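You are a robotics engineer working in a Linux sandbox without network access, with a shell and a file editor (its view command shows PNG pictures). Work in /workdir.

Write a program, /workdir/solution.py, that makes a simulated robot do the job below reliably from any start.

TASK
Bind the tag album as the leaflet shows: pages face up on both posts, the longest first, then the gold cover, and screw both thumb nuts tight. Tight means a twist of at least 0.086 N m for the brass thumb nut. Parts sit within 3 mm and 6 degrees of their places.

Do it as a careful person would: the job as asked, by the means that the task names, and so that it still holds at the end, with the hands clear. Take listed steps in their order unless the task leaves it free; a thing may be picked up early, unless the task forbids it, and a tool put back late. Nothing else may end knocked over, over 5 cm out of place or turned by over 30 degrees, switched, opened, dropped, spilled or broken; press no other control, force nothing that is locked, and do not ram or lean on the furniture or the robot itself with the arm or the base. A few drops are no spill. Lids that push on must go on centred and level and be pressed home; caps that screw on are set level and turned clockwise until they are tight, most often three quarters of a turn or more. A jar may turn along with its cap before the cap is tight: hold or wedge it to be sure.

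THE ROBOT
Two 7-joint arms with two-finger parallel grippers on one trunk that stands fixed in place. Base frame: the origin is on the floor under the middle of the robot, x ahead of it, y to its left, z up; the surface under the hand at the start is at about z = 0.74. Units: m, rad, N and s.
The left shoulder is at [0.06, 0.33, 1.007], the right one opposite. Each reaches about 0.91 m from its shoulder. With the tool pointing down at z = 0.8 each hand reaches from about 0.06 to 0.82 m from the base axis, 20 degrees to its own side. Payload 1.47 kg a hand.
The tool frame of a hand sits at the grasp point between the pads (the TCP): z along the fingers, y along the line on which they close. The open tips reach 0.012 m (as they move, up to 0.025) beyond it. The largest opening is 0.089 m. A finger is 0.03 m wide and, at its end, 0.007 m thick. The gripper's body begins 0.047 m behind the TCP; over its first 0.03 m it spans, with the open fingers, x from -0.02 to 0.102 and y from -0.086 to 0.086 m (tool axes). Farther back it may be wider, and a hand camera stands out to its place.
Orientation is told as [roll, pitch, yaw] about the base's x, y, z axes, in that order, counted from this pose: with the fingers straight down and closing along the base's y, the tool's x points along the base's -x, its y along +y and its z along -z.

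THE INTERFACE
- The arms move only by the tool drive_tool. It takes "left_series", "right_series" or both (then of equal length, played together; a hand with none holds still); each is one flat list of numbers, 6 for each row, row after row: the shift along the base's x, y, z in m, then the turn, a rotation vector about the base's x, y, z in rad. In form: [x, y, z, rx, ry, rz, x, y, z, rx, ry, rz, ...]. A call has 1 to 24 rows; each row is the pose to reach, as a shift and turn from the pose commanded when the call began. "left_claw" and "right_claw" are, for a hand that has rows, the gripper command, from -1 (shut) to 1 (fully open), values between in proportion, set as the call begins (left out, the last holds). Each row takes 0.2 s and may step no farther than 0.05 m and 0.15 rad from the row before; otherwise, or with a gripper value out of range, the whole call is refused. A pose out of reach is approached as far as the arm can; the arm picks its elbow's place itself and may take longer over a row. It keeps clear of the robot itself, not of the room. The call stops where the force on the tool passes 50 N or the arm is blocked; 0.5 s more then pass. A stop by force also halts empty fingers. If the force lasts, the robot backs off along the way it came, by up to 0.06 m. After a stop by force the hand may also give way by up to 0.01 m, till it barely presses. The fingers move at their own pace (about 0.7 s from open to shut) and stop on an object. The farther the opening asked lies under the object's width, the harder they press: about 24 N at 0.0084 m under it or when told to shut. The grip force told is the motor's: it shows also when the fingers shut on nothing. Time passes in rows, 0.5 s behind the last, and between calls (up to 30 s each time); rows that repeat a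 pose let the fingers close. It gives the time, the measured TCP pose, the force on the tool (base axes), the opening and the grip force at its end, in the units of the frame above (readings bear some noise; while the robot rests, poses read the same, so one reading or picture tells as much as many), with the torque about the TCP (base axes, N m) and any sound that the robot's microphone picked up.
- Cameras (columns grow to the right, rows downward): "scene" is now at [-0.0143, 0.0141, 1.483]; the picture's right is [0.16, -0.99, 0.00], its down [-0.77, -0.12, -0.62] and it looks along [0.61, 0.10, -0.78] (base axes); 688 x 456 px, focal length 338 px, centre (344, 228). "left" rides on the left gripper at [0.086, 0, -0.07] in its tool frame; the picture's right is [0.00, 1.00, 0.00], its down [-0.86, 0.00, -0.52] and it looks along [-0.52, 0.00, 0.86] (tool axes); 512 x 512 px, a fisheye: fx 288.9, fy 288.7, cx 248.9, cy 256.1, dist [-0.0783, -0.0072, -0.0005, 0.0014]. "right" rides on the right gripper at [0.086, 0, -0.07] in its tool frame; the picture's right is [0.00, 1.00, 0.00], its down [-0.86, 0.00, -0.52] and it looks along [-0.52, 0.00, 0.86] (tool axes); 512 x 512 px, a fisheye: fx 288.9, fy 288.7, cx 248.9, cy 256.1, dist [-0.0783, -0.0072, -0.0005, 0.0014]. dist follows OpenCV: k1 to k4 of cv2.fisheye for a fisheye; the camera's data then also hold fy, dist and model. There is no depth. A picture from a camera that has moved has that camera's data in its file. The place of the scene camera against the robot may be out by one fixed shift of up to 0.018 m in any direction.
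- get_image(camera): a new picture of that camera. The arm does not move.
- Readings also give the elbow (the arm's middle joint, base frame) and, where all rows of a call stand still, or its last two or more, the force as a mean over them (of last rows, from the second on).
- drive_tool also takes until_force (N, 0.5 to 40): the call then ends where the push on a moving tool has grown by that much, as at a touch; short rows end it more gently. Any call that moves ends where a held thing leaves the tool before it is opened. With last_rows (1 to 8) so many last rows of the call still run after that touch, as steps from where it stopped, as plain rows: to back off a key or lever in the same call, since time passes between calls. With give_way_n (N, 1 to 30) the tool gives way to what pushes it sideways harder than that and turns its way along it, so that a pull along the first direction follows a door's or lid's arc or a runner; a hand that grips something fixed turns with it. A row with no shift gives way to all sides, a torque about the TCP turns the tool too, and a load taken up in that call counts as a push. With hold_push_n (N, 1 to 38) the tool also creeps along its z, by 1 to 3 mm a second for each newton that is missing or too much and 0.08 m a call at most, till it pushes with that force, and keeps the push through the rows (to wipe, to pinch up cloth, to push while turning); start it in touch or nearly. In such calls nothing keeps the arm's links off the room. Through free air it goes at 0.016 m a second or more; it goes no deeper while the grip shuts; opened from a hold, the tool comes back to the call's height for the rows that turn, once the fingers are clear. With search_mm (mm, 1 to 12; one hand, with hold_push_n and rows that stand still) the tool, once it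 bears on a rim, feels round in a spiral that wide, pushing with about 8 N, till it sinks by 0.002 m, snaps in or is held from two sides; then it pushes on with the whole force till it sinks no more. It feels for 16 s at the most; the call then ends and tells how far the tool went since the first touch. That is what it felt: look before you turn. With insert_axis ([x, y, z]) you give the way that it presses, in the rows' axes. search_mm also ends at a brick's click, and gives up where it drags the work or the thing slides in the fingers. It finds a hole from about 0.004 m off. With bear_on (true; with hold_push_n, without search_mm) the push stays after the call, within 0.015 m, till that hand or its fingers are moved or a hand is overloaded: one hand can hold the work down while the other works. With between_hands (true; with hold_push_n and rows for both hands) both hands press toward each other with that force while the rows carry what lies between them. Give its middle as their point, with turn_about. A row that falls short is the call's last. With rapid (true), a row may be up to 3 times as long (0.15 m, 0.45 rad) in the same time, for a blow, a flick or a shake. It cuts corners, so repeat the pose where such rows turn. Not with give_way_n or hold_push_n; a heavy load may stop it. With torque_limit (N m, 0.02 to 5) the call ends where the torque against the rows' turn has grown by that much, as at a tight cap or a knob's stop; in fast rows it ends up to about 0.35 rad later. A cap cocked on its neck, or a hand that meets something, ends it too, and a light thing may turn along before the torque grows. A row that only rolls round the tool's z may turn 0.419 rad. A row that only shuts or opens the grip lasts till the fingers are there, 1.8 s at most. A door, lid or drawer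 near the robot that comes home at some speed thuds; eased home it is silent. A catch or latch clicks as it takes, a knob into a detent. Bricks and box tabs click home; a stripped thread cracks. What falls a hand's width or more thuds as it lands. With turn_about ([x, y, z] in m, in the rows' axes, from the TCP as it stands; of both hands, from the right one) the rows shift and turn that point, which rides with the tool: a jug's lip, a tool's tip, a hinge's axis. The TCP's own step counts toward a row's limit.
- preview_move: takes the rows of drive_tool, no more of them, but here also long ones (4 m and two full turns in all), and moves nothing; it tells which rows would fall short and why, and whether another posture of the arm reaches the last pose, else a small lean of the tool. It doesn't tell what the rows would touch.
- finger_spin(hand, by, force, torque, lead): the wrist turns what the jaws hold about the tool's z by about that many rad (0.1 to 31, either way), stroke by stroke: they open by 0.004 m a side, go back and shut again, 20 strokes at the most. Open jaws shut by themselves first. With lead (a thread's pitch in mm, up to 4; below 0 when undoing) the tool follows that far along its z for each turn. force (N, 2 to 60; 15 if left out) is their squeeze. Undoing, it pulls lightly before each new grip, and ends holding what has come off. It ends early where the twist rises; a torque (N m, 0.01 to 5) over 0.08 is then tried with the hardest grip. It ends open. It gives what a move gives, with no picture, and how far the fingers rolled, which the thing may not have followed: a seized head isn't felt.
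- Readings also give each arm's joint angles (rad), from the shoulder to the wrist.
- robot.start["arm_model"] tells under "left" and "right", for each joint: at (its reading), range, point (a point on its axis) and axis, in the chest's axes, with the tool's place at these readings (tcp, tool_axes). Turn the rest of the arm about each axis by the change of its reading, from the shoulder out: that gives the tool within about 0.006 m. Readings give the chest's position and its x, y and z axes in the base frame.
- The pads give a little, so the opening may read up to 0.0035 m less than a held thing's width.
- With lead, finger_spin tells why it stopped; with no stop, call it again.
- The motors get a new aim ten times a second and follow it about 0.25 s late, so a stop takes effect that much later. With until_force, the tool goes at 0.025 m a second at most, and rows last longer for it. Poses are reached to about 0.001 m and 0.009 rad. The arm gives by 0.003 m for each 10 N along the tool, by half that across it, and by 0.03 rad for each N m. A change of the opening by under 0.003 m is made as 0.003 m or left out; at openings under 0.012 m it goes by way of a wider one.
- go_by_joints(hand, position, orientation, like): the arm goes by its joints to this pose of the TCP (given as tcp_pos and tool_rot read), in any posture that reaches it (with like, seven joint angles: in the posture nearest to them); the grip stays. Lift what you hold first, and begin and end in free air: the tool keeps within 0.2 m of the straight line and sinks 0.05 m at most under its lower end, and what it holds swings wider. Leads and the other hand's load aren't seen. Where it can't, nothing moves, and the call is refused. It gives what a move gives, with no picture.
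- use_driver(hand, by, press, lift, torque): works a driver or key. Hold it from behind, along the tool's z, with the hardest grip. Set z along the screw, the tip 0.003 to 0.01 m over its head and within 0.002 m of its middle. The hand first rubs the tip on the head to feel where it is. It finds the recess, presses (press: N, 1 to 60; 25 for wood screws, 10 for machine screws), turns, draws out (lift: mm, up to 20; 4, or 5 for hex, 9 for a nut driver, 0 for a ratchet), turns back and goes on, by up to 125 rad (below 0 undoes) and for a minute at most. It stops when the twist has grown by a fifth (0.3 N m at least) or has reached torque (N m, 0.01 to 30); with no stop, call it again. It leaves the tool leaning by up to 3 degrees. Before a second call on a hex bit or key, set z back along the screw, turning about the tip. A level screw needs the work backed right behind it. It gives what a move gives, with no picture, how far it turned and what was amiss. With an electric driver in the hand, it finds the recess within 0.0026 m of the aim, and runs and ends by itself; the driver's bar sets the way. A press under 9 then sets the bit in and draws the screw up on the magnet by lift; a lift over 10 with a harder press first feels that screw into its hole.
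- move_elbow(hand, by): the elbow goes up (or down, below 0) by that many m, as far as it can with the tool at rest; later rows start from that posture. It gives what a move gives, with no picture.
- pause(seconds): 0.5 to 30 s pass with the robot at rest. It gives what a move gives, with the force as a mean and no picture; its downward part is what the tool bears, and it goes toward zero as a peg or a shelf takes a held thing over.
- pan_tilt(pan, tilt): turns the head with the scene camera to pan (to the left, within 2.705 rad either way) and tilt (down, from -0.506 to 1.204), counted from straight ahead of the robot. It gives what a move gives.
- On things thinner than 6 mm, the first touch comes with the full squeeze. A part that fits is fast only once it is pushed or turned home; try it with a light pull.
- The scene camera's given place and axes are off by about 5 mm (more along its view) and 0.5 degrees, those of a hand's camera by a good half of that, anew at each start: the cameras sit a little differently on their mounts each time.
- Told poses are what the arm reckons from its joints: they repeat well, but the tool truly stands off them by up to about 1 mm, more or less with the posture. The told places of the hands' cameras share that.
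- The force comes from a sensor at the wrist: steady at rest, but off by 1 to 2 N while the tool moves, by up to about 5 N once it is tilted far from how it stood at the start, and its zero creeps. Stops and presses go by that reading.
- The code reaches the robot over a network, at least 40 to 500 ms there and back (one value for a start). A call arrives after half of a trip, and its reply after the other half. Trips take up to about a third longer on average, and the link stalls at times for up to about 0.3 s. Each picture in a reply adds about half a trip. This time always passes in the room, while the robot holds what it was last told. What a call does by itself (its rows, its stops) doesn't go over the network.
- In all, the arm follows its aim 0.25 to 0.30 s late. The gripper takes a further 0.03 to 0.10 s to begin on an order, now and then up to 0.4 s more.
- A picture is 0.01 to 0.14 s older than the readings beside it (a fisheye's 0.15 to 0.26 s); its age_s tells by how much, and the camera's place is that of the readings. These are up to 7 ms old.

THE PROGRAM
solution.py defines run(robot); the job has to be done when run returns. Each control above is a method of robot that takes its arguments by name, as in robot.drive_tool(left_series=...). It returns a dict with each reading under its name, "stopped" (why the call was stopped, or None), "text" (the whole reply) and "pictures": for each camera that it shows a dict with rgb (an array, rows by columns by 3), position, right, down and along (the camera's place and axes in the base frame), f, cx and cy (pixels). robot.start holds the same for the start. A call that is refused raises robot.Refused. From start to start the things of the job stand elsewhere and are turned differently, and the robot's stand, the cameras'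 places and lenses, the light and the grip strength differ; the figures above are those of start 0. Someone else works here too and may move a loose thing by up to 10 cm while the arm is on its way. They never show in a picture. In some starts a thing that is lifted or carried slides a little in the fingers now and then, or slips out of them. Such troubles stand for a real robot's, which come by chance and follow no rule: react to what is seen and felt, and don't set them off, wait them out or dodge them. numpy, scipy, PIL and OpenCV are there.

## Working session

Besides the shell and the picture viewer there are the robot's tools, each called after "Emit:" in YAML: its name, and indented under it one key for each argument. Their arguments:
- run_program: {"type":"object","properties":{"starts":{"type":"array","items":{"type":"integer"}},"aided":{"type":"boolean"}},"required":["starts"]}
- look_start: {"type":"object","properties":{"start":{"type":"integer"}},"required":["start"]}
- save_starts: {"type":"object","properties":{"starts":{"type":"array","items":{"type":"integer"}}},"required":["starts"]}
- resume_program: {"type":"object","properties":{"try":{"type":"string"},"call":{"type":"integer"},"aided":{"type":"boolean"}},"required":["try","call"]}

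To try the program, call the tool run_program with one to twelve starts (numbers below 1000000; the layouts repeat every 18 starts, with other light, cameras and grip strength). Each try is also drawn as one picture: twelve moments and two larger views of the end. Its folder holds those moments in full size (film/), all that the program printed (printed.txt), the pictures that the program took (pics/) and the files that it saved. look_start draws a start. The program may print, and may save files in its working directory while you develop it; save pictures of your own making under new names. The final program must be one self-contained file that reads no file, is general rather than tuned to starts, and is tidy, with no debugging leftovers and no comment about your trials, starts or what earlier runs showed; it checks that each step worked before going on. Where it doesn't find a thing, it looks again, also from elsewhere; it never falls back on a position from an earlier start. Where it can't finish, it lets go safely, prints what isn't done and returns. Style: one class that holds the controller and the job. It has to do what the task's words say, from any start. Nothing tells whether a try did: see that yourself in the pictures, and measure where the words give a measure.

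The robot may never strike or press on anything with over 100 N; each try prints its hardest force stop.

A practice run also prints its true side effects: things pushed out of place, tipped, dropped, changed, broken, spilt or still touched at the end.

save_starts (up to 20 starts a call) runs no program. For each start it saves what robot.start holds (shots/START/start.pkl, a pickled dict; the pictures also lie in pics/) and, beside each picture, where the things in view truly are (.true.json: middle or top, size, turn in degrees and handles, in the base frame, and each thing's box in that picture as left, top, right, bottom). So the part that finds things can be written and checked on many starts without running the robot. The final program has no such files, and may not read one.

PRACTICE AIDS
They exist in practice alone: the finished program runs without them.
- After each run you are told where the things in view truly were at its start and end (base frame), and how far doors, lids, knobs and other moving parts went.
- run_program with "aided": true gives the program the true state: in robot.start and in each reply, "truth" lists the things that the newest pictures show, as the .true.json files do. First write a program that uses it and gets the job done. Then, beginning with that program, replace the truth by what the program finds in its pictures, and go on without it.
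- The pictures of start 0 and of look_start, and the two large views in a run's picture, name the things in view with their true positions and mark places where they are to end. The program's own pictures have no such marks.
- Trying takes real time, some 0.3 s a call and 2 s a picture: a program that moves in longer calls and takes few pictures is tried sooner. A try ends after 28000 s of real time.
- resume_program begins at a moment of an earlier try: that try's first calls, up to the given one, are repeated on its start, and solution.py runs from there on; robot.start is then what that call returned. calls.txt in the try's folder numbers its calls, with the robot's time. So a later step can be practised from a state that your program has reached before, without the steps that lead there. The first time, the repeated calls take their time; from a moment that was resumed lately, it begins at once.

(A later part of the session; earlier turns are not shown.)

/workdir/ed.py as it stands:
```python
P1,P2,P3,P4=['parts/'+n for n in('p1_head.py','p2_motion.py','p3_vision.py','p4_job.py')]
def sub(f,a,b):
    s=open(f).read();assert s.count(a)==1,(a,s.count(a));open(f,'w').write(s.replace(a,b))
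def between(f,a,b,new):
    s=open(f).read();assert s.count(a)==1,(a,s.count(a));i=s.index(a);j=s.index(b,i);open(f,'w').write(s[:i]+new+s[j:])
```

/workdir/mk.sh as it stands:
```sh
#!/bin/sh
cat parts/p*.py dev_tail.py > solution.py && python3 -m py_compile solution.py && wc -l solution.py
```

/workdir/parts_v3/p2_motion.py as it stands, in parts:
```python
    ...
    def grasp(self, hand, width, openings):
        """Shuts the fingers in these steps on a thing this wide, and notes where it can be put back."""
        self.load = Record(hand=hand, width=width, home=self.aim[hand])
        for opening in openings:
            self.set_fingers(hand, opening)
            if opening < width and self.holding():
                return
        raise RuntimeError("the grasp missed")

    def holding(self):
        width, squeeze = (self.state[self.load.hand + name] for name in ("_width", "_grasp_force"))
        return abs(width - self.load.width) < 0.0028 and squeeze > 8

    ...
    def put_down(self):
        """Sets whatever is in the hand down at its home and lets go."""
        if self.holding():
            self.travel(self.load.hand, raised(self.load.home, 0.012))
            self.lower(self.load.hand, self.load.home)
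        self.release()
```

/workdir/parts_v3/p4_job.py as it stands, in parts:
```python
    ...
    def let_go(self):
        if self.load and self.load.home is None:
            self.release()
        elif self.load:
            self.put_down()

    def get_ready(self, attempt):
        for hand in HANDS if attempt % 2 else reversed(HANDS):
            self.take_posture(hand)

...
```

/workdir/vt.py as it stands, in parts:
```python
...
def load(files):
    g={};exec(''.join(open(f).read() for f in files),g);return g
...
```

```bash
cd /workdir && head -c 28000 parts/p4_job.py
```

```text
    # ---------------------------------------------------------------- finding things

    def note(self, thing, views, guess=None):
        """Remembers where these pictures show the thing best; tells whether they show it."""
        fits = [fit for view in views
                for fit in (self.spot_nuts(view) if thing is NUT else self.spot_leaf(view, thing))]
        expected = [fit for fit in fits if guess is not None and apart(fit.pose, guess) < 0.02 and thing is NUT]
        if fits:
            self.places[thing.name] = max(expected or fits, key=lambda fit: fit.score).pose
        return bool(fits)

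    def search(self, *things):
        """Looks over the table, from more places if need be, for those things whose place is unknown."""
        missing = [thing for thing in things if thing.name not in self.places]
        for spots in SURVEYS:
            if missing:
                self.views = [self.look_down(*spot) for spot in spots]
                missing = [thing for thing in missing if not self.note(thing, self.views)]
        require(not missing, "not found: " + ", ".join(thing.name for thing in missing))

    def look_down(self, hand, x, y):
        self.travel(hand, frame((x, y, self.table[hand] + SURVEY_HEIGHT), (0, 0, -np.pi / 2)) @ DOWN)
        return self.look(hand)

    def close_in(self, thing, planner):
        """Follows the thing until it is seen from its planned hover; gives the plan for taking it there."""
        for _ in range(5):
            self.unwind()
            self.search(self.top, thing)
            plan = planner()
            guess = self.places.pop(thing.name)
            self.travel(plan.hand, plan.hover, plan.opening)
            view = self.look(plan.hand)
            if not self.note(thing, [view], guess) or apart(self.places[thing.name], guess) > 0.015:
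                self.in_vain.append(guess)
            elif self.fumbles >= 2:
                self.fumbles = 0
                self.drag_free(view, carry(self.places[thing.name], plan.middle))
            else:
                return planner(view)
        raise RuntimeError(f"the {thing.name} was not seen from close by")

    def bare(self, rgb):
        """Which of these colours are those of the bare table."""
        return (norm(self.tone(rgb)[..., :2], axis=-1) < 0.12) & (rgb[..., 1] > 35)

    def crowding(self, view, thing, plan):
        """How much of the ground under the open fingers is not bare table."""
        feet = [(x * FINGER_HALF_WIDTH, side * (plan.opening / 2 + y), self.tip_depth(plan.opening))
                for x, y, side in product((-1, 0, 1), (0.002, 0.008, 0.014), (-1, 1))]
        rgb, clear = self.sample(view, carry(self.places[thing.name] @ plan.grip, feet))
        return np.sum(clear & ~self.bare(rgb))

    def drag_free(self, view, point):
        """Draws a thing away from its neighbours, with the shut fingers resting on this point of it."""
        hand, ground = view.hand, self.overhead(view, self.table[view.hand])
        around = (ground.points - point)[ground.clear & ~self.bare(ground.rgb)] * (1, 1, 0)
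        away = -around[norm(around, axis=1) < 0.05].sum(axis=0)
        tool = frame(point, (0, 0, yaw_of(view.tool @ DOWN))) @ self.grip_at(0, 0.005)
        self.travel(hand, raised(tool, 0.025), 0)
        if self.lower(hand, tool):
            shifts = np.linspace(0, 0.022 * away / max(norm(away), 1e-9), 10)
            self.drive(hand, [frame(shift) @ self.aim[hand] for shift in shifts], hold_push_n=3)
            self.aim[hand] = self.tool(hand)

    def calibrate(self, hand, attempt):
        """Measures the place of the hand's camera and the table's height on a page nearby."""
        self.search(*LEAVES)
        leaf = sorted(LEAVES[1:], key=lambda page: norm(self.places[page.name][:3, 3] - SHOULDER[hand]))[attempt % 2]
        pose, views = level(self.places.pop(leaf.name)), []
        middle = pose @ frame((leaf.length / 2 - MARGIN, 0, 0))
        for yaw, roll, lean in ((0, 0, 0), (-1.3, -0.35, 0), (-2.6, 0, 0), (-1.3, 0, 0.4), (0, 0, -0.35), (0, 0, 0.4)):
            aimed = middle @ frame(turn=(roll, lean, 0)) @ frame(turn=(0, 0, yaw)) @ DOWN
            self.travel(hand, aimed @ frame((-0.05, 0, -0.08)))
            views.append(self.look(hand))
        pose = self.places[leaf.name] = self.fit_mount(hand, leaf, views)
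        underside = carry(pose, (leaf.length / 2 - MARGIN, 0, -THICK))[2]
        self.table[hand] = min(underside, underside - REST_TOP, key=lambda top: abs(top - self.table[hand]))

    # ---------------------------------------------------------------- pages

    def album(self, hand, height):
        """The level frame between the posts at this height over the table."""
        pose = level(self.places[self.top.name])
        return raised(pose, self.table[hand] + height - pose[2, 3])

    def stack_height(self):
        return THICK * (LEAVES.index(self.top) + 1)

    def lookout(self, hand, grip):
        """The tool's pose with the carried leaf short of the posts and, if upright, the camera over them."""
        short = 0.03 if abs(grip[0, 2]) > 0.05 else max(0.03, CAMERA_MOUNT[0, 3] - grip[0, 3])
        return self.album(hand, POST_TOP + THICK + 0.008) @ frame((short, 0, 0)) @ grip

    def find_posts(self, view):
        """The level frame between the posts' tips."""
        guess = self.album(view.hand, self.stack_height())
        del self.places[self.top.name]
        try:
            face = level(self.track_leaf(view, self.top, guess, 0.002, 0.004))
        except RuntimeError:
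            require(self.note(self.top, [view]), "the album is not where it was")
            guess = self.album(view.hand, self.stack_height())
            face = level(self.track_leaf(view, self.top, guess, 0.002, 0.004))
        self.places[self.top.name] = face
        free = POST_TOP - self.stack_height()
        if self.top in (LEAVES[0], LEAVES[-1]):
            return raised(face, free)
        # A page has play on the posts, but brass stands out against it.
        profile = ((0.0026, 0.002), (0.0026, free - 0.002), (0.0017, free))
        first, second = (self.fit_round(view, face @ frame((0, side * POST_SIDE, 0)), profile, 0.0012).pose[:3, 3]
                         for side in (-1, 1))
        self.trace("posts", carry(inv(face), [first, second])[:, :2] - [(0, -POST_SIDE), (0, POST_SIDE)])
        x, y, _ = second - first
        return raised(frame((first + second) / 2, (0, 0, np.arctan2(-x, y))), free)

    def plan_leaf(self, leaf, view=None):
        """A hand and its grip (the tool in the leaf's frame) that serve for both taking and threading."""
        pose, middle = self.places[leaf.name], np.array([leaf.length / 2 - MARGIN, 0, 0])
        for hand in [view.hand] if view else self.nearest_first(pose @ frame(middle)):
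            on_rest = (abs(carry(pose, middle)[2] - self.table[hand] - REST_TOP - THICK) < 0.004
                       and norm(pose[:2, 2]) < 0.1 and apart(pose, self.places[self.top.name]) > 0.07)
            depth, shifts = (0.004, [0]) if on_rest else (0.0008, [0, -0.012, 0.012, -0.024])
            plans = []
            for lean, shift in product((0, -0.1, 0.1, -0.2, 0.2, -0.3, 0.3), shifts):
                grip = frame(middle + (shift, 0, 0)) @ self.grip_at(WIDTH, THICK + depth, lean)
                hover = raised(level(pose @ frame(middle)) @ frame(-middle) @ grip, 0.045)
                tools = hover, self.lookout(hand, grip), self.album(hand, POST_TOP) @ grip
                if all(self.reaches(hand, tool) for tool in tools):
                    plans.append(Record(hand=hand, grip=grip, hover=hover, middle=middle, lean=lean,
                                        width=WIDTH, opening=WIDTH + 0.009))
            if plans:
                return min(plans, key=lambda plan: (abs(plan.lean), view and self.crowding(view, leaf, plan)))
        raise RuntimeError(f"no hand reaches both the {leaf.name} and the album")

    def take(self, thing, plan, openings):
        pose = self.places.pop(thing.name) @ frame(plan.middle)
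        target = (level(pose) if norm(pose[:2, 2]) < 0.035 else pose) @ inv(frame(plan.middle)) @ plan.grip
        self.fumbles += 1
        self.travel(plan.hand, raised(target, 0.016))
        self.lower(plan.hand, target, 0.003)
        require(self.tool(plan.hand)[2, 3] - target[2, 3] < 0.004, f"the fingers did not get down to the {thing.name}")
        self.grasp(plan.hand, plan.width, openings)
        self.fumbles = 0

    def held_leaf(self, hand, leaf, grip):
        """A picture with the held leaf masked out, and the leaf's pose in it."""
        require(self.holding(), f"the {leaf.name} slipped out")
        view = self.look(hand)
        pose = self.track_leaf(view, leaf, view.tool @ inv(grip), 0.004, 0.08)
        self.hide(view, carry(pose, np.vstack([self.corners(leaf) - (0.001, 0, z) for z in (0, THICK)])))
        return view, pose

    def thread(self, hand, leaf, grip):
        """Lowers the held leaf until the posts are in its holes; gives the frame between their tips."""
        self.travel(hand, self.lookout(hand, grip))
        for _ in range(5):
            view, pose = self.held_leaf(hand, leaf, grip)
            self.trace("slid", pose, view.tool @ inv(grip))
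            grip, tips = inv(pose) @ view.tool, self.find_posts(view)
            finger_ends = [(x, 0, self.tip_depth(WIDTH)) for x in (-FINGER_HALF_WIDTH, FINGER_HALF_WIDTH)]
            depth = max(THICK, -carry(grip, finger_ends)[:, 2].min())
            above = raised(tips, THICK + 0.004) @ grip
            self.move(hand, raised(above, 0.003), above, step=0.015)
            self.lower(hand, raised(tips, self.stack_height() - POST_TOP + depth + 0.0003) @ grip)
            view, pose = self.held_leaf(hand, leaf, grip)
            self.trace("lowered", pose, tips)
            if pose[2, 3] - THICK < tips[2, 3] - 0.0015 and apart(pose, tips) < 0.003:
                return tips
            grip = inv(pose) @ view.tool
            self.move(hand, raised(tips, THICK + 0.008) @ grip, self.lookout(hand, grip), step=0.008)
        raise RuntimeError(f"the {leaf.name} did not go onto the posts")

    def is_bound(self, hand, leaf):
        """Whether the leaf, as last seen by this hand, lies flat and square on the stack."""
        gap = inv(self.album(hand, self.stack_height() + THICK)) @ self.places[leaf.name]
        turn = turn_of(gap)
        return norm(gap[:2, 3]) < 0.005 and abs(gap[2, 3]) < 0.0025 and norm(turn[:2]) < 0.04 and abs(turn[2]) < 0.1

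    def bind(self, leaf, attempt):
        plan = self.close_in(leaf, partial(self.plan_leaf, leaf))
        if not self.is_bound(plan.hand, leaf):
            self.take(leaf, plan, LEAF_OPENINGS)
            tips = self.thread(plan.hand, leaf, plan.grip)
            self.release()
            seat = raised(tips, self.stack_height() + THICK - POST_TOP)
            self.places[leaf.name] = self.track_leaf(self.look(plan.hand), leaf, seat, 0.004, 0.05)
            self.trace("after", self.places[leaf.name], seat)
            require(self.is_bound(plan.hand, leaf), f"the {leaf.name} does not lie flat on the stack")
        self.top = leaf

    # ---------------------------------------------------------------- thumb nuts

    def nut_grip(self, lean=0.0, offset=0.0):
        return frame((offset, 0, NUT_HEIGHT / 2)) @ self.grip_at(2 * NUT_RADIUS, 0.004 + 0.005 * abs(lean), lean)

    def hover_over(self, hand, nut):
        """A pose within reach that has the hand's camera nearly straight over the nut, or None."""
        for lean, yaw in product((0, 0.3, 0.6), YAWS):
            tool = level(nut, yaw) @ frame((0, 0, 0.148 + 0.02 * lean), (0, lean, 0)) @ DOWN @ frame((-0.06, 0, 0.07))
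            if self.reaches(hand, tool):
                return tool
        return None

    def nut_plans(self, hand, nut, rests, lean):
        """The ways to take the nut, the most useful first: to screw it on, to tip it, or just to shift it."""
        turns, offsets, best_use = YAWS, (0, -OFF_CENTRE, OFF_CENTRE), "screw"
        if rests != "upright":
            # Always tipped the same way round, it stands upright after three times at the most.
            turns = sorted((0, np.pi) if rests == "lying" else YAWS,
                           key=lambda turn: abs(self.spin(hand, nut @ frame(turn=(0, 0, turn - TIP_SPIN)) @ DOWN)))
            offsets, best_use = offsets[1:], "tip"
        for width, across in [(2 * NUT_RADIUS, 0)] + [(NUT_HEIGHT, np.pi / 2)] * (rests == "lying"):
            for offset, turn in product(offsets, turns):
                grip = frame(turn=(0, 0, turn + across)) @ self.nut_grip(lean, offset)
                use = "shift" if hand == "right" or lean or across or offset != offsets[0] else best_use
                if self.reaches(hand, raised(nut @ grip, 0.05)):
                    yield Record(hand=hand, grip=grip, use=use, width=width, opening=width + 0.012)

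    def plan_nut(self, view=None):
        """A hand and its grip on the nut: upright with the left hand if it can be, fingers on bare table."""
        seen = self.examine_nut(view, self.places[NUT.name]) if view else None
        nut = self.places[NUT.name] = seen.pose if view else level(self.places[NUT.name], 0)
        for lean in (0, -0.15, -0.3, -0.4, 0.3, 0.6):
            for hand in [view.hand] if view else self.nearest_first(nut) if lean else HANDS:
                plans = list(self.nut_plans(hand, nut, seen.rests if view else "upright", lean))
                hover = self.hover_over(hand, nut)
                if plans and hover is not None:
                    plan = min(plans, key=partial(self.crowding, view, NUT)) if view else plans[0]
                    return Record(**vars(plan), hover=hover, middle=(0, 0, NUT_HEIGHT))
        raise RuntimeError("no hand reaches the thumb nut")

    def handy_spot(self, plan):
        """A free place near the album where the left hand can take the nut, and the tool's pose to leave it there."""
        points = []
        for view in self.views:
            ground = self.overhead(view, self.table[plan.hand])
            room = ndimage.distance_transform_edt(np.pad(ground.clear & self.bare(ground.rgb), 1))[1:-1, 1:-1]
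            points += list(ground.points[::3, ::3][room[::3, ::3] * ground.cell > (0.06 if plan.use == "tip" else 0.04)])
        album = self.album(plan.hand, 0)[:3, 3]
        for spot in map(frame, sorted(points, key=lambda point: norm(point - album) + 0.5 * point[0])):
            homes = [level(spot, yaw - yaw_of(plan.grip @ DOWN)) @ plan.grip for yaw in YAWS]
            if plan.use == "tip":
                homes = [level(spot, self.neutral_yaw("left", spot) + TIP_SPIN) @ frame((0, 0, 0.001))
                         @ self.on_corner(plan.width, TIP_LEAN)]
            homes = [home for home in homes if self.reaches(plan.hand, raised(home, 0.05))]
            if homes and self.reaches("left", level(spot, YAWS[0]) @ frame((0.06, 0, 0.08)) @ DOWN):
                return spot, min(homes, key=lambda home: norm(turn_of(inv(home) @ self.places[NUT.name] @ plan.grip)))
        raise RuntimeError("there is no free place for the thumb nut")

    def fetch_nut(self):
        """Gets a nut upright into the left hand, shifting it or tipping it by quarter turns first if need be."""
        for _ in range(8):
            plan = self.close_in(NUT, self.plan_nut)
            nut = self.places[NUT.name]
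            spot, home = (None, None) if plan.use == "screw" else self.handy_spot(plan)
            self.take(NUT, plan, [0])
            if plan.use == "screw":
                tool = self.tool("left")
                grip = inv(level(nut, yaw_of(tool @ DOWN))) @ tool
                return frame((grip[0, 3], 0, grip[2, 3])) @ DOWN
            self.load.home = home
            self.put_down()
            self.places[NUT.name] = spot
        raise RuntimeError("the thumb nut did not come to stand within reach")

    def set_nut(self, side, grip):
        """Sets the held nut on a post's tip; gives the grip as last seen."""
        self.travel("left", self.album("left", POST_TOP + 0.02) @ frame((0.035, -0.05, 0)) @ grip)
        view = self.look("left")
        require(self.holding(), "the thumb nut slipped out")
        guess = view.tool @ inv(grip)
        nut = max((self.fit_nut(view, raised(guess, -slide)) for slide in np.arange(0, 0.009, 0.001)),
                  key=lambda fit: fit.score - 20 * apart(fit.pose, guess))
        self.trace("nut carried q%.2f s%.2f" % (nut.quality, nut.score), nut.pose, view.tool @ inv(grip))
        grip = inv(nut.pose) @ view.tool
        tip = self.find_posts(view) @ frame((0, side * POST_SIDE, 0))
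        self.move("left", raised(tip, 0.02) @ grip, raised(tip, 0.003) @ grip, step=0.015)
        self.lower("left", raised(tip, -0.005) @ grip, 0.0006)
        self.trace("nut set", self.tool("left") @ inv(grip), tip)
        return grip

    def is_caught(self):
        """Whether a post keeps the held nut from following a light push to and fro."""
        rest, pushes = self.aim["left"], []
        for shift in (-0.0015, 0.0015, 0):
            self.drive("left", [rest @ frame((shift, 0, 0))] * 4)
            pushes.append(rest[:3, 0] @ self.force("left"))
        self.trace("pushes", np.array(pushes) / 1000)
        return pushes[0] - pushes[1] > 1.5

    def hold_album(self):
        """Presses the album's pointed end to the table with the right hand; gives the force reading to keep."""
        opening = 0.018
        point = self.album("right", 2 * THICK) @ frame((LEAVES[1].length - MARGIN - 0.006, 0, 0))
        tool = point @ self.on_corner(opening, 0.6)
        self.travel("right", raised(tool, 0.012), opening, alone=False)
        press = self.force("right") + (0, 0, 11)
        require(self.lower("right", raised(tool, -0.006)), "the right hand did not meet the album")
        self.keep_pressing(press)
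        return press

    def keep_pressing(self, press):
        """Trims the right hand until it presses straight down, so that the album does not creep."""
        for _ in range(8):
            excess = self.force("right") - press
            if norm(excess) > 1.5:
                self.drive("right", [frame(GIVE * excess) @ self.aim["right"]] * 2)

    def swing(self, nut, grip, angle, lead=0.0, step=0.35, **options):
        """Turns the left hand about the nut's axis; gives the angle that it made."""
        angles = np.linspace(0.12 * np.sign(angle), angle, int(abs(angle) / step) + 2)
        poses = [nut @ frame((0, 0, lead * turn / (2 * np.pi)), (0, 0, turn)) @ grip for turn in angles]
        self.drive("left", poses, **options)
        return angle / 2 + wrap(yaw_of(self.tool("left") @ inv(grip)) - yaw_of(nut) - angle / 2)

    def screw(self, grip, press, back):
        """Turns the nut down in strokes that begin at this angle; tells whether it twice withstood the torque."""
        axis = level(self.tool("left") @ inv(grip))
        cover = self.table["left"] + self.stack_height()
        angle, total, withstood = 0.0, 0.0, 0
        for _ in range(45):
            self.keep_pressing(press)
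            turn = self.swing(axis @ frame(turn=(0, 0, angle)), grip, STROKE_END - angle, NUT_LEAD,
                              0.1 if withstood else 0.35, torque_limit=NUT_TORQUE)
            angle, total = angle + turn, total - turn
            tight = "torque" in (self.state["stopped"] or "") and total > 0.75 * NUT_TURN
            withstood = withstood + 1 if tight else 0
            self.trace("stroke", total)
            if withstood == 2 or total > 1.25 * NUT_TURN:
                break
            strain = self.force("left")
            self.set_fingers("left", 2 * NUT_RADIUS + 0.006)
            axis[:2, 3] += GIVE * (strain - self.force("left"))[:2]
            axis[2, 3] = cover + NUT_LEAD * max(0.0, NUT_TURN - total) / (2 * np.pi)
            grip = self.nut_grip()
            angle += self.swing(axis @ frame(turn=(0, 0, angle)), grip, back - angle)
            self.set_fingers("left", 0)
            require(self.holding(), "the thumb nut fell off its post")
        # The hand springs back after a stop, so the last turn is a plain one.
        self.swing(axis @ frame(turn=(0, 0, angle)), grip, -0.25, step=0.1)
        self.trace("stroke", total + 0.25)
        return withstood == 2

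    def fasten(self, side, attempt):
        grip = self.set_nut(side, self.fetch_nut())
        press = self.hold_album()
        require(self.is_caught() or self.is_caught(), "the thumb nut missed its post")
        self.load.home = None
        if not self.screw(grip, press, STROKE_START[side]):
            print("Not done: a thumb nut is on its post, but was not felt to be tight.")

    # ---------------------------------------------------------------- the job

    def let_go(self):
        if self.load and self.load.home is None:
            self.release()
        elif self.load:
            self.put_down()

    def get_ready(self, attempt):
        for hand in HANDS if attempt % 2 else reversed(HANDS):
            self.take_posture(hand)

    def stand_clear(self, attempt):
        for hand in reversed(HANDS) if attempt % 2 else HANDS:
            self.park(hand)

    def persist(self, step):
        """Tries a step, with empty hands, until it works; tells whether it did."""
        for attempt in range(ATTEMPTS):
            try:
                self.let_go()
                step(attempt)
                return True
            except (RuntimeError, self.robot.Refused) as trouble:
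                print(f"Setback: {trouble}.")
        return False

    def run(self):
        steps = [("getting ready", self.get_ready)]
        steps += [(f"measuring the {hand} camera", partial(self.calibrate, hand)) for hand in HANDS]
        steps += [(f"binding the {leaf.name}", partial(self.bind, leaf)) for leaf in LEAVES[1:]]
        steps += [(f"screwing on the {name} thumb nut", partial(self.fasten, side))
                  for name, side in (("first", 1), ("second", -1))]
        while steps and self.persist(steps[0][1]):
            steps.pop(0)
        if steps:
            print("Not done: " + ", ".join(name for name, _ in steps) + ".")
        if not self.persist(self.stand_clear):
            print("Not done: taking the hands clear.")


def run(robot):
    AlbumBinder(robot).run()
```

```bash
cd /workdir; cat dev_tail.py; cat ed.py; cat summ.py; ls runs | tail -30
```

```text
import pickle, traceback
class Dev(AlbumBinder):
    def __init__(s, robot):
        s.log, s.lines, s.truth = [], [], None
        super().__init__(robot)
    def say(s, text): s.lines.append('%6.1f %s' % (s.state['time'], text))
    def trace(s, tag, a=None, b=None):
        h = s.load.hand if s.load else 'left'
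        if b is not None:
            d = inv(b) @ a; t = '%s mm %s deg' % (np.round(d[:3, 3]*1e3, 2), np.round(np.degrees(turn_of(d)), 1))
        elif np.ndim(a): t = str(np.round(np.ravel(a)*1e3, 2))
        else: t = str(a if isinstance(a, str) or a is None else round(a, 2))
        st = s.state
        s.say('%s %s | F%s Tz%.2f w%.4f g%.0f %s' % (tag, t, st[h+'_contact_force'], st[h+'_wrist_torque'][2], st[h+'_width'], st[h+'_grasp_force'], (st['stopped'] or '')[:60]))
    def drive(s, hand, poses, opening=None, **o):
        r = super().drive(hand, poses, opening, **o)
        g = inv(poses[-1]) @ s.tool(hand)
        if (r and 'torque_limit' not in o) or (not r and norm(g[:3, 3]) > .002 and s.state[hand+'_contact_force'][2] < 3):
            s.say('   drive %s gap %s %s F%s %s' % (hand, np.round(g[:3, 3]*1e3, 1), o, s.state[hand+'_contact_force'], r))
        return r
    def look(s, hand):
        v = super().look(hand)
        tag = '/'.join(f.name for f in traceback.extract_stack()[-3:-1])
        s.log.append(dict(tag=tag, cam=hand, pic=dict(v.lens), st={k: x for k, x in s.state.items() if k != 'pictures'}, mount=dict(s.mount), table=dict(s.table), balance=dict(s.balance), top=LEAVES.index(s.top), places=dict(s.places)))
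        return v
    def note(s, thing, *a):
        r = super().note(thing, *a); P = s.places.get(thing.name)
        s.say('#%d note %s %s' % (len(s.log)-1, thing.name, r and (np.round(P[:3, 3], 4), np.round(np.degrees([yaw_of(P), np.arccos(min(1,P[2, 2]))]), 1))))
        return r
    def calibrate(s, hand, n):
        super().calibrate(hand, n); s.trace('mount %s table %.4f' % (hand, s.table[hand]), s.mount[hand], CAMERA_MOUNT)
    def take(s, thing, plan, *a):
        s.say('take %s %s%s x%.3f lean %.2f' % (thing.name, plan.hand, ' '+getattr(plan,'use',''), norm(plan.grip[:2,3]), np.arccos(min(1,-plan.grip[2, 2])))); super().take(thing, plan, *a); s.trace('took')
    def drag_free(s, v, p):
        a = s.tool(v.hand); super().drag_free(v, p); s.say('DRAG %s -> %s F%s' % (np.round(p, 3), np.round(s.tool(v.hand)[:3, 3], 3), s.force(v.hand)))
    def take_posture(s, h):
        q = s.state[h+'_joint angles']
        try: super().take_posture(h)
        except s.robot.Refused as e: s.say('POSTURE refused %s' % e); raise
        if s.state['time'] > 60: s.say('POSTURE %s %s -> %s' % (h, np.round(q, 1), np.round(s.state[h+'_joint angles'], 1)))
    def persist(s, step):
        def wrapped(n):
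            try: return step(n)
            except (RuntimeError, s.robot.Refused) as e: s.say('#%d SETBACK %s' % (len(s.log)-1, e)); raise
        return super().persist(wrapped)
def run(robot):
    d = Dev(robot)
    try: d.run()
    finally:
        pickle.dump(d.log, open('log.pkl', 'wb')); open('trace.txt', 'w').write('\n'.join(d.lines)+'\n')
P1,P2,P3,P4=['parts/'+n for n in('p1_head.py','p2_motion.py','p3_vision.py','p4_job.py')]
def sub(f,a,b):
    s=open(f).read();assert s.count(a)==1,(a,s.count(a));open(f,'w').write(s.replace(a,b))
def between(f,a,b,new):
    s=open(f).read();assert s.count(a)==1,(a,s.count(a));i=s.index(a);j=s.index(b,i);open(f,'w').write(s[:i]+new+s[j:])
import sys,glob,re
for r in sorted(glob.glob(f'runs/{sys.argv[1]}_*'),key=lambda r:int(r.split('start')[1])):
    try:L=open(r+'/trace.txt').read().splitlines()
    except: print(r,'no trace');continue
    out=[];n=0
    for i,l in enumerate(L):
        b=l[7:].split(' | ')[0]
        if b.startswith('take'): out.append('| '+b.split()[1]+':'+b.split()[3][0]+('' if b.endswith('0.00') else b[-5:]))
        elif b.startswith('lowered'): out.append('%.0f'%float(re.findall(r'-?\d+\.\d*',b)[2]))
        elif b.startswith('slid'):
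            v=[abs(float(x)) for x in re.findall(r'-?\d+\.\d*(?:e[-+]\d+)?',b)]
            if max(v[:3])>1.5 or max(v[3:])>2: out.append('<'+re.sub(' +',' ',b)+'>')
        elif b.startswith('nut carried'):
            v=[float(x) for x in re.findall(r'-?\d+\.\d*',b)];out.append('c(q%.2f s%.2f %.1f %.1f)'%tuple(v[:4]))
        elif b.startswith('nut set'): out.append('set%.1f'%float(re.findall(r'-?\d+\.\d*',b)[2]))
        elif b.startswith('pushes'): v=[float(x) for x in re.findall(r'-?\d+\.\d*',b)];out.append('p%.1f'%(v[0]-v[1]))
        elif b.startswith('stroke') and ('stopped' in l or i+1==len(L) or not('stroke' in L[i+1] or 'trim' in L[i+1])): out.append(b[7:]+re.search(r'Tz\S+',l)[0]+re.search(r' g\d+',l)[0][1:]+('!' if 'stopped' in l else ''))
        elif 'SETBACK' in b: out.append('\n    **'+l[:7].strip()+' '+b[:110]+'**')
        elif 'note' in b and b.endswith('False'): out.append('[%s lost]'%' '.join(b.split()[0:3:2]))
    print(r[5:],'t=%s'%L[-1][:7].strip(),' '.join(out))
014_start122
014_start123
014_start124
014_start125
014_start126
015_start0
015_start1
015_start5
016_start0
016_start1
016_start11
016_start3
016_start5
016_start6
017_start11
018_start6
019_start6
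020_start0
020_start1
020_start11
020_start3
020_start5
020_start6
021_start0
022_start0
022_start1
022_start12
022_start17
022_start5
022_start6
```

```bash
cd /workdir && head -45 runs/022_start5/trace.txt | cut -c1-190; echo ----; grep -n -B8 -A6 " 344.7" runs/022_start1/trace.txt | cut -c1-190; cat e4.py
```

```text
  23.9 #2 note album back (array([0.6002, 0.071 , 0.7393]), array([-82.3,   0.2]))
  23.9 #2 note red page (array([ 0.4501, -0.118 ,  0.759 ]), array([-91.4,   0.9]))
  23.9 #2 note green page (array([0.7041, 0.2368, 0.7562]), array([-92. ,   0.7]))
  23.9 #2 note white page (array([0.5318, 0.2375, 0.7592]), array([-92.1,   0.9]))
  23.9 #2 note blue page (array([ 0.6172, -0.1328,  0.7558]), array([-91.4,   0.6]))
  23.9 #2 note pink page (array([0.6169, 0.2237, 0.7586]), array([-91.9,   0.2]))
  23.9 #2 note gold cover (array([ 0.5351, -0.1475,  0.7601]), array([-91.5,   0.4]))
  73.8 mount left table 0.7393 [0.63 1.68 1.26] mm [-0.2  0.1  0. ] deg | F[0.5, 0.1, 0.5] Tz0.02 w0.0889 g0 
 111.7 mount right table 0.7404 [-1.29 -3.65 -1.26] mm [-0.1 -0.1 -0. ] deg | F[0.5, 0.3, 0.2] Tz-0.01 w0.0889 g0 
 124.3 #15 note red page (array([ 0.4476, -0.1145,  0.7589]), array([-91.5,   0. ]))
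 124.3 take red page right  x0.057 lean 0.00
 132.2 took None | F[0.0, 0.3, 0.4] Tz-0.01 w0.0559 g18 
 135.6 slid [-0.02  0.05  0.14] mm [-0.4 -0.  -0. ] deg | F[0.1, 0.1, -0.3] Tz0.00 w0.0559 g18 
 139.6    drive right gap [ 0.1 -0.1 -4.4] {'until_force': 4.0} F[0.0, 0.2, -0.1] stopped in row 12 (right hand): the held thing left the tool; the commanded pose is now the measured one
 139.6 #16 SETBACK the red page slipped out
 156.3 #19 note red page (array([0.6013, 0.0693, 0.745 ]), array([-82.4,   0.5]))
 163.5 #20 note red page (array([0.6016, 0.0693, 0.7443]), array([-82.3,   0.1]))
 168.3 #21 note green page (array([0.7054, 0.2336, 0.7578]), array([-92. ,   0.3]))
 168.3 take green page left  x0.052 lean 0.00
 176.0 took None | F[0.2, 0.0, 0.1] Tz0.01 w0.0559 g18 
 179.6 slid [-0.07 -0.06 -0.14] mm [-0.2 -0.   0.1] deg | F[0.2, 0.3, -0.1] Tz0.01 w0.0559 g18 
 179.6 posts [-0.25 -0.7  -0.25 -0.1 ] | F[0.2, 0.3, -0.1] Tz0.01 w0.0559 g18 
 185.4 lowered [ -0.23  -0.14 -11.68] mm [0.2 0.3 0.2] deg | F[0.4, 0.3, 0.1] Tz0.01 w0.0559 g18 
 189.0 after [-0.19 -0.14  0.14] mm [-0.1  0.4  0.2] deg | F[0.4, 0.2, 0.3] Tz0.01 w0.0638 g0 
 192.5 #25 note white page (array([0.533 , 0.2344, 0.7581]), array([-92. ,   0.8]))
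 192.5 take white page left  x0.046 lean 0.00
 200.7 took None | F[0.2, 0.3, -0.1] Tz0.01 w0.0559 g18 
 204.3 slid [-0.57  0.04 -0.17] mm [-0.4  0.   0.1] deg | F[0.3, 0.3, -0.3] Tz0.00 w0.0559 g18 
 204.3 posts [0.17 0.07 0.33 0.3 ] | F[0.3, 0.3, -0.3] Tz0.00 w0.0559 g18 
 209.9 lowered [ 0.08  0.12 -8.9 ] mm [-0.  -0.2  0.1] deg | F[0.3, 0.0, -0.2] Tz0.01 w0.0559 g18 
 213.8 after [ 0.22 -0.22  0.43] mm [-0.6 -0.   0.3] deg | F[0.3, 0.3, -0.1] Tz0.01 w0.0638 g0 
 222.2 #29 note blue page (array([ 0.6192, -0.1357,  0.7588]), array([-91.4,   0.9]))
 222.2 take blue page right  x0.041 lean 0.00
 229.6 took None | F[0.1, 0.4, -0.3] Tz-0.01 w0.0559 g18 
 232.9 DROP blue album at 0/9
 232.9    truth album back [0.61, 0.007, 0.751] -82.0 tilt 0 | blue album [0.618, -0.156, 0.757] -91.0 tilt 0
 232.9 #29 SETBACK injected drop
 248.8 #32 note blue page (array([ 0.6179, -0.1179,  0.7565]), array([-90.9,   1.2]))
 258.8 #33 note blue page (array([ 0.6187, -0.1156,  0.7583]), array([-90.7,   1. ]))
 258.8 take blue page right  x0.041 lean 0.00
 263.7    drive right gap [ 0.1  1.1 -3.1] {'until_force': 4.0} F[-0.1, 0.2, 0.6] stopped in row 6 (right hand): the force on the tool changed by as much as was asked; the commanded pose now
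 267.9 took None | F[0.7, 0.9, 3.6] Tz-0.02 w0.0559 g15 
 271.1 slid [-0.18  0.04 -4.12] mm [-0.   0.7 -0.1] deg | F[-0.3, 0.2, -0.1] Tz0.00 w0.0559 g15 
 271.1 posts [-0.33  0.22 -0.3   0.  ] | F[-0.3, 0.2, -0.1] Tz0.00 w0.0559 g15 
 277.0 lowered [ -0.03   0.03 -10.39] mm [ 0.1 -0.   0.4] deg | F[-0.3, 0.1, -0.3] Tz-0.01 w0.0559 g15 
----
46- 304.2 took None | F[0.3, -0.2, 0.3] Tz0.01 w0.0560 g18 
47- 307.5 DROP pink album at 0/11
48- 307.5    truth album back [0.57, 0.098, 0.751] -95.0 tilt 0 | pink album [0.579, 0.255, 0.757] -88.0 tilt 0
49- 307.5 #35 SETBACK injected drop
50- 328.7 #38 note pink page (array([0.5774, 0.2909, 0.7582]), array([-88.1,   0.7]))
51- 334.0 #39 note pink page (array([0.5774, 0.2905, 0.7589]), array([-88.2,   0.2]))
52- 334.0 take pink page left  x0.036 lean 0.00
53- 342.8 took None | F[-1.7, 0.6, 7.8] Tz-0.04 w0.0560 g18 
54: 344.7    drive left gap [ 38.7  -1.9 -15.5] {} F[0.2, -0.1, -0.1] stopped in row 6 (left hand): the held thing left the tool; the commanded pose is now the measured one
55: 344.7 #39 SETBACK the left arm was stopped: stopped in row 6 (left hand): the held thing left the tool; the commanded pose is now the measured one
56- 366.2 #42 note pink page (array([0.5798, 0.19  , 0.771 ]), array([-92. ,  10.1]))
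57- 372.1 #43 note pink page (array([0.5796, 0.19  , 0.7719]), array([-91.7,  11.3]))
58- 372.1 take pink page left  x0.036 lean 0.00
59- 380.6 took None | F[0.1, -0.4, 0.3] Tz0.02 w0.0560 g18 
60- 383.5 slid [ 0.31 -0.07 -0.23] mm [0.3 0.  0.1] deg | F[0.0, -0.4, -0.2] Tz0.02 w0.0560 g18 
61- 383.5 posts [-0.27 -0.1  -0.4  -0.52] | F[0.0, -0.4, -0.2] Tz0.02 w0.0560 g18 
def body(s):
    rng=np.random.default_rng(int(1e4*sum(s.state['left_tcp_pos']))+1)
    s.get_ready(0)
    for h in HANDS: s.persist(partial(s.calibrate,h))
    drops=set(rng.choice(6,2,replace=False)+1);thread=s.thread
    def drop(hand,target,opening,key,lo=0):
        s.park(OTHER[hand]);a,b=(s.overhead_of(hand,p) for p in (s.aim[hand],target));s.move(hand,a)
        P=list(s.path(hand,a,b,.02));k=int(rng.uniform(lo,1)**1.5*len(P));s.move(hand,P[k]);s.drive(hand,[frame((P[min(k+1,len(P)-1)]-P[k])[:3,3])@s.aim[hand]]*2,opening)
        s.say('DROP %s at %d/%d'%(key,k,len(P)));tru(s,hand,key,'back');raise RuntimeError('injected drop')
    def bad_thread(hand,leaf,grip):
        if LEAVES.index(leaf) in drops:
            drops.discard(LEAVES.index(leaf));drop(hand,s.lookout(hand,grip),.07,leaf.name.split()[0]+' album')
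        return thread(hand,leaf,grip)
    s.thread=bad_thread
    for leaf in LEAVES[1:]:
        if not s.persist(partial(s.bind,leaf)): s.say('FAILED '+leaf.name);break
    spot=s.spot_nuts;s.look_down('left',.55,.02);T=tru(s,'scene','nut') or tru(s,'left','nut')
    if len(T)==2:
        o=frame(T[rng.integers(2)]['centre']);s.spot_nuts=lambda v:[f for f in spot(v) if apart(f.pose,o)>.012]
    for k in range(4):
        if not s.persist(lambda n:s.fetch_nut()): s.say('FAILED nut');break
        tru(s,'left','nut')
        if k<3:
            try: drop('left',s.album("left", POST_TOP + 0.02) @ frame((0.035, -0.05, 0))@frame((0,-.01,0))@s.nut_grip(.3),.03,'nut',.1)
            except RuntimeError: pass
    s.persist(s.stand_clear)
```

```bash
cd /workdir && grep -h "took" runs/022_start*/trace.txt | grep -o "w0.05.* g[0-9]*" | sort | uniq -c; echo; grep -h " slid" runs/022_start*/trace.txt | cut -c1-150
```

```text
      1 w0.0559 g15
      1 w0.0559 g17
     13 w0.0559 g18
      1 w0.0559 g19
      5 w0.0559 g20
      3 w0.0559 g21
      4 w0.0560 g17
     12 w0.0560 g18
      1 w0.0561 g17
      7 w0.0561 g18

 181.1 slid [0.66 0.13 0.52] mm [ 0.9  0.6 -0.1] deg | F[0.1, 0.5, -0.3] Tz0.00 w0.0561 g18 
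 214.2 slid [-0.68  0.09 -0.53] mm [ 0.5  0.  -0. ] deg | F[-0.4, -0.4, -0.3] Tz0.00 w0.0561 g19 
 239.6 slid [ 0.06  0.14 -0.72] mm [-0.8 -0.   0.1] deg | F[-0.1, -0.4, -0.5] Tz0.01 w0.0561 g19 
 270.7 slid [-0.43  0.05  0.17] mm [-0.3  0.5 -0.1] deg | F[0.3, 0.4, 0.0] Tz0.00 w0.0561 g18 
 301.4 slid [-0.21  0.3  -0.68] mm [-0.3  0.  -0.1] deg | F[0.0, -0.3, -0.1] Tz0.00 w0.0561 g18 
 377.7 slid [ 0.54  0.01 -1.19] mm [-0.4  0.5  0.1] deg | F[0.4, 0.5, 0.0] Tz0.00 w0.0561 g18 
 143.5 slid [ 0.25 -0.   -0.55] mm [ 0.3 -0.1 -0.1] deg | F[-0.2, -0.1, -0.2] Tz-0.01 w0.0560 g18 
 176.2 slid [ 0.27 -0.08 -0.41] mm [ 0.4 -0.  -0. ] deg | F[0.2, -0.1, -0.1] Tz0.01 w0.0560 g18 
 244.3 slid [-0.08  0.05 -0.1 ] mm [ 0.6 -0.1 -0.1] deg | F[0.1, 0.0, 0.0] Tz0.02 w0.0560 g18 
 276.4 slid [-0.12 -0.16  0.29] mm [1.  0.4 0.1] deg | F[0.1, -0.1, 0.0] Tz-0.01 w0.0560 g17 
 383.5 slid [ 0.31 -0.07 -0.23] mm [0.3 0.  0.1] deg | F[0.0, -0.4, -0.2] Tz0.02 w0.0560 g18 
 414.6 slid [-0.51  0.25  0.46] mm [-0.5  1.1 -0.6] deg | F[-0.2, 0.0, 0.1] Tz0.00 w0.0560 g18 
 148.7 slid [-0.38  0.26  0.07] mm [-0.3  0.2 -0.1] deg | F[0.1, -0.3, -0.3] Tz0.00 w0.0559 g20 
 184.6 slid [ 0.01  0.42 -0.17] mm [-0.6 -0.1 -0.2] deg | F[-0.1, -0.2, 0.2] Tz0.00 w0.0559 g20 
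 214.7 slid [-0.35  0.29 -0.24] mm [-0.3  0.1 -0.1] deg | F[0.2, -0.6, 0.1] Tz-0.01 w0.0559 g20 
 293.0 slid [-0.35  0.26  0.03] mm [-1.5  0.3  0.2] deg | F[0.4, -0.2, 0.2] Tz0.00 w0.0559 g20 
 327.2 slid [ 0.31  0.07 -0.55] mm [-0.2 -0.2  0. ] deg | F[-0.2, -0.3, 0.1] Tz0.00 w0.0559 g20 
 401.8 slid [ 0.27  0.08 -0.91] mm [ 0.2 -0.2  0.1] deg | F[0.1, -0.2, 0.6] Tz0.00 w0.0559 g21 
 146.5 slid [0.07 0.07 0.33] mm [ 0.   0.1 -0. ] deg | F[0.5, 0.0, -0.4] Tz0.02 w0.0559 g18 
 225.4 slid [ 0.3   0.26 -2.04] mm [ 0.1 -0.  -0.1] deg | F[0.1, 0.4, 0.0] Tz0.01 w0.0559 g17 
 254.5 slid [ 0.64  0.35 -0.13] mm [-0.2 -0.2 -0.3] deg | F[0.1, 0.5, 0.0] Tz0.00 w0.0559 g18 
 330.9 slid [-0.04  0.01  0.37] mm [-0.5  0.2  0. ] deg | F[0.3, 0.5, -0.7] Tz0.01 w0.0559 g18 
 363.6 slid [ 0.45 -0.01 -0.38] mm [-0.2  0.   0.4] deg | F[0.1, 0.4, -0.3] Tz-0.01 w0.0559 g18 
 396.3 slid [-0.57  0.2  -0.32] mm [-0.5  0.7 -0.2] deg | F[0.4, 0.2, -0.6] Tz0.01 w0.0559 g17 
 135.6 slid [-0.02  0.05  0.14] mm [-0.4 -0.  -0. ] deg | F[0.1, 0.1, -0.3] Tz0.00 w0.0559 g18 
 179.6 slid [-0.07 -0.06 -0.14] mm [-0.2 -0.   0.1] deg | F[0.2, 0.3, -0.1] Tz0.01 w0.0559 g18 
 204.3 slid [-0.57  0.04 -0.17] mm [-0.4  0.   0.1] deg | F[0.3, 0.3, -0.3] Tz0.00 w0.0559 g18 
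 271.1 slid [-0.18  0.04 -4.12] mm [-0.   0.7 -0.1] deg | F[-0.3, 0.2, -0.1] Tz0.00 w0.0559 g15 
 300.2 slid [-0.04  0.04 -1.78] mm [1.5 0.  0. ] deg | F[0.4, 0.2, 0.0] Tz0.02 w0.0559 g15 
 366.0 slid [-0.2   0.04  0.73] mm [ 0.9  1.8 -0.2] deg | F[-0.3, 0.6, -0.5] Tz-0.01 w0.0559 g18 
 138.7 slid [ 0.31 -0.22  0.23] mm [ 0.   0.3 -0.2] deg | F[0.2, -0.2, -0.1] Tz0.00 w0.0560 g18 
 199.9 slid [ 0.43 -0.45 -0.08] mm [-1.3 -0.3  0.1] deg | F[0.1, -0.1, 0.0] Tz-0.01 w0.0560 g18 
 229.5 slid [0.4  0.05 0.31] mm [-0.1  0.1 -0. ] deg | F[0.2, -0.3, -0.1] Tz-0.01 w0.0560 g18 
 258.0 slid [-0.08 -0.36  0.66] mm [0.7 0.7 0. ] deg | F[0.3, 0.1, -0.2] Tz-0.01 w0.0560 g18 
 331.6 slid [ 0.45 -0.22  0.03] mm [-0.5  0.5 -0.4] deg | F[0.5, 0.3, -0.1] Tz-0.01 w0.0560 g18 
```

```bash
cd /workdir && grep -h "took" runs/014_start*/trace.txt | grep -o "w0.05.* g[0-9]*" | sort | uniq -c; grep -n "grasp" parts_v2/*.py | head; grep -h "left the tool" runs/01[1-4]_start*/trace.txt | cut -c1-200; grep -n -B10 -A6 " 494" runs/022_start5/trace.txt | cut -c1-170; cat runs/022_start5/calls.txt | sed -n 60,85p | cut -c1-220
```

```text
      5 w0.0559 g18
      1 w0.0559 g19
      3 w0.0560 g16
      3 w0.0560 g17
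     31 w0.0560 g18
      5 w0.0560 g19
      5 w0.0561 g18
      1 w0.0561 g19
      1 w0.0562 g17
     10 w0.0562 g18
      7 w0.0562 g19
parts_v2/p2_motion.py:112:    def grasp(self, hand, width, opening):
parts_v2/p2_motion.py:116:        require(self.holding(), "the grasp missed")
parts_v2/p4_job.py:108:        self.grasp(plan.hand, width, opening)
 500.4    drive left gap [-1.2 59.2  3.2] {} F[0.3, 0.5, -0.7] stopped in row 5 (left hand): the held thing left the tool; the commanded pose is now the measured one
 500.4 #47 SETBACK the left arm was stopped: stopped in row 5 (left hand): the held thing left the tool; the commanded pose is now the measured one
77- 437.0    truth brass thum [0.535, 0.078, 0.747] -113.0 tilt 0 | brass thum [0.505, 0.031, 0.747] -162.0 tilt 0
78- 439.9 DROP nut at 0/4
79- 439.9    truth album back [0.61, 0.007, 0.751] -82.0 tilt 0 | brass thum [0.508, 0.123, 0.749] -99.0 tilt 90 | brass thum [0.505, 0.031, 0.747] -162.0 tilt 0
80- 459.7 #57 note thumb nut (array([0.506 , 0.1267, 0.7393]), array([171.9,   0. ]))
81- 466.9 #58 note thumb nut (array([0.5064, 0.1267, 0.7393]), array([171.9,   0. ]))
82- 466.9 take thumb nut left shift x0.006 lean 0.00
83- 473.5 took None | F[-0.2, 0.0, -0.1] Tz0.01 w0.0141 g27 
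84- 482.5 #59 note thumb nut (array([0.5332, 0.0869, 0.7393]), array([166.2,   0. ]))
85- 482.5 take thumb nut left tip x0.006 lean 0.00
86- 490.9 took None | F[0.2, -0.2, 0.2] Tz0.01 w0.0179 g27 
87: 494.3    drive left gap [33.2 13.5  4.2] {} F[1.0, -0.8, 0.0] stopped in row 15 (left hand): the held thing left the tool; the commanded pose is now the measured one
88: 494.3 #59 SETBACK the left arm was stopped: stopped in row 15 (left hand): the held thing left the tool; the commanded pose is now the measured one
89- 514.6 #62 note thumb nut (array([0.4221, 0.1   , 0.7393]), array([0., 0.]))
90- 521.2 #63 note thumb nut (array([0.4237, 0.1015, 0.7393]), array([51.6,  0. ]))
91- 521.2 take thumb nut left tip x0.006 lean 0.00
92- 527.7 took None | F[0.0, -0.4, 0.0] Tz0.01 w0.0175 g27 
93- 540.8 #64 note thumb nut (array([0.4231, 0.0215, 0.7393]), array([0., 0.]))
94- 540.8 take thumb nut left tip x0.007 lean 0.00
60 134.6 s drive_tool
61 135.6 s pause
62 135.7 s get_image
63 137.0 s drive_tool
64 139.6 s drive_tool
65 140.8 s drive_tool
66 142.0 s drive_tool
67 144.6 s drive_tool
68 145.7 s pause
69 145.7 s get_image
70 148.6 s drive_tool
71 151.9 s drive_tool
72 153.0 s pause
73 153.1 s get_image
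74 155.3 s drive_tool
75 156.3 s pause
76 156.4 s get_image
77 162.4 s drive_tool
78 163.5 s pause
79 163.5 s get_image
80 167.3 s drive_tool
81 168.3 s pause
82 168.4 s get_image
83 171.0 s drive_tool
84 172.8 s drive_tool
85 174.0 s drive_tool
```

```bash
cd /workdir && cat > /tmp/e.py <<'EOF'
from ed import *
sub(P2,"self.load = Record(hand=hand, width=width, home=self.aim[hand])","self.load = Record(hand=hand, width=width, home=self.aim[hand], tries=0)")
sub(P2,'''        """Sets whatever is in the hand down at its home and lets go."""
        if self.holding():
''','''        """Sets whatever is in the hand down at its home, if it has one that can be reached, and lets go."""
        self.load.tries += 1
        if self.holding() and self.load.home is not None and self.load.tries <= 3:
''')
between(P4,"    def let_go(self):","    def get_ready(","")
sub(P4,"                self.let_go()\n","                if self.load:\n                    self.put_down()\n")
EOF
PYTHONPATH=. python3 /tmp/e.py; grep -n "tries\|let_go" parts/*.py; ./mk.sh
```

```text
parts/p2_motion.py:134:        self.load = Record(hand=hand, width=width, home=self.aim[hand], tries=0)
parts/p2_motion.py:153:        self.load.tries += 1
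parts/p2_motion.py:154:        if self.holding() and self.load.home is not None and self.load.tries <= 3:
992 solution.py
```

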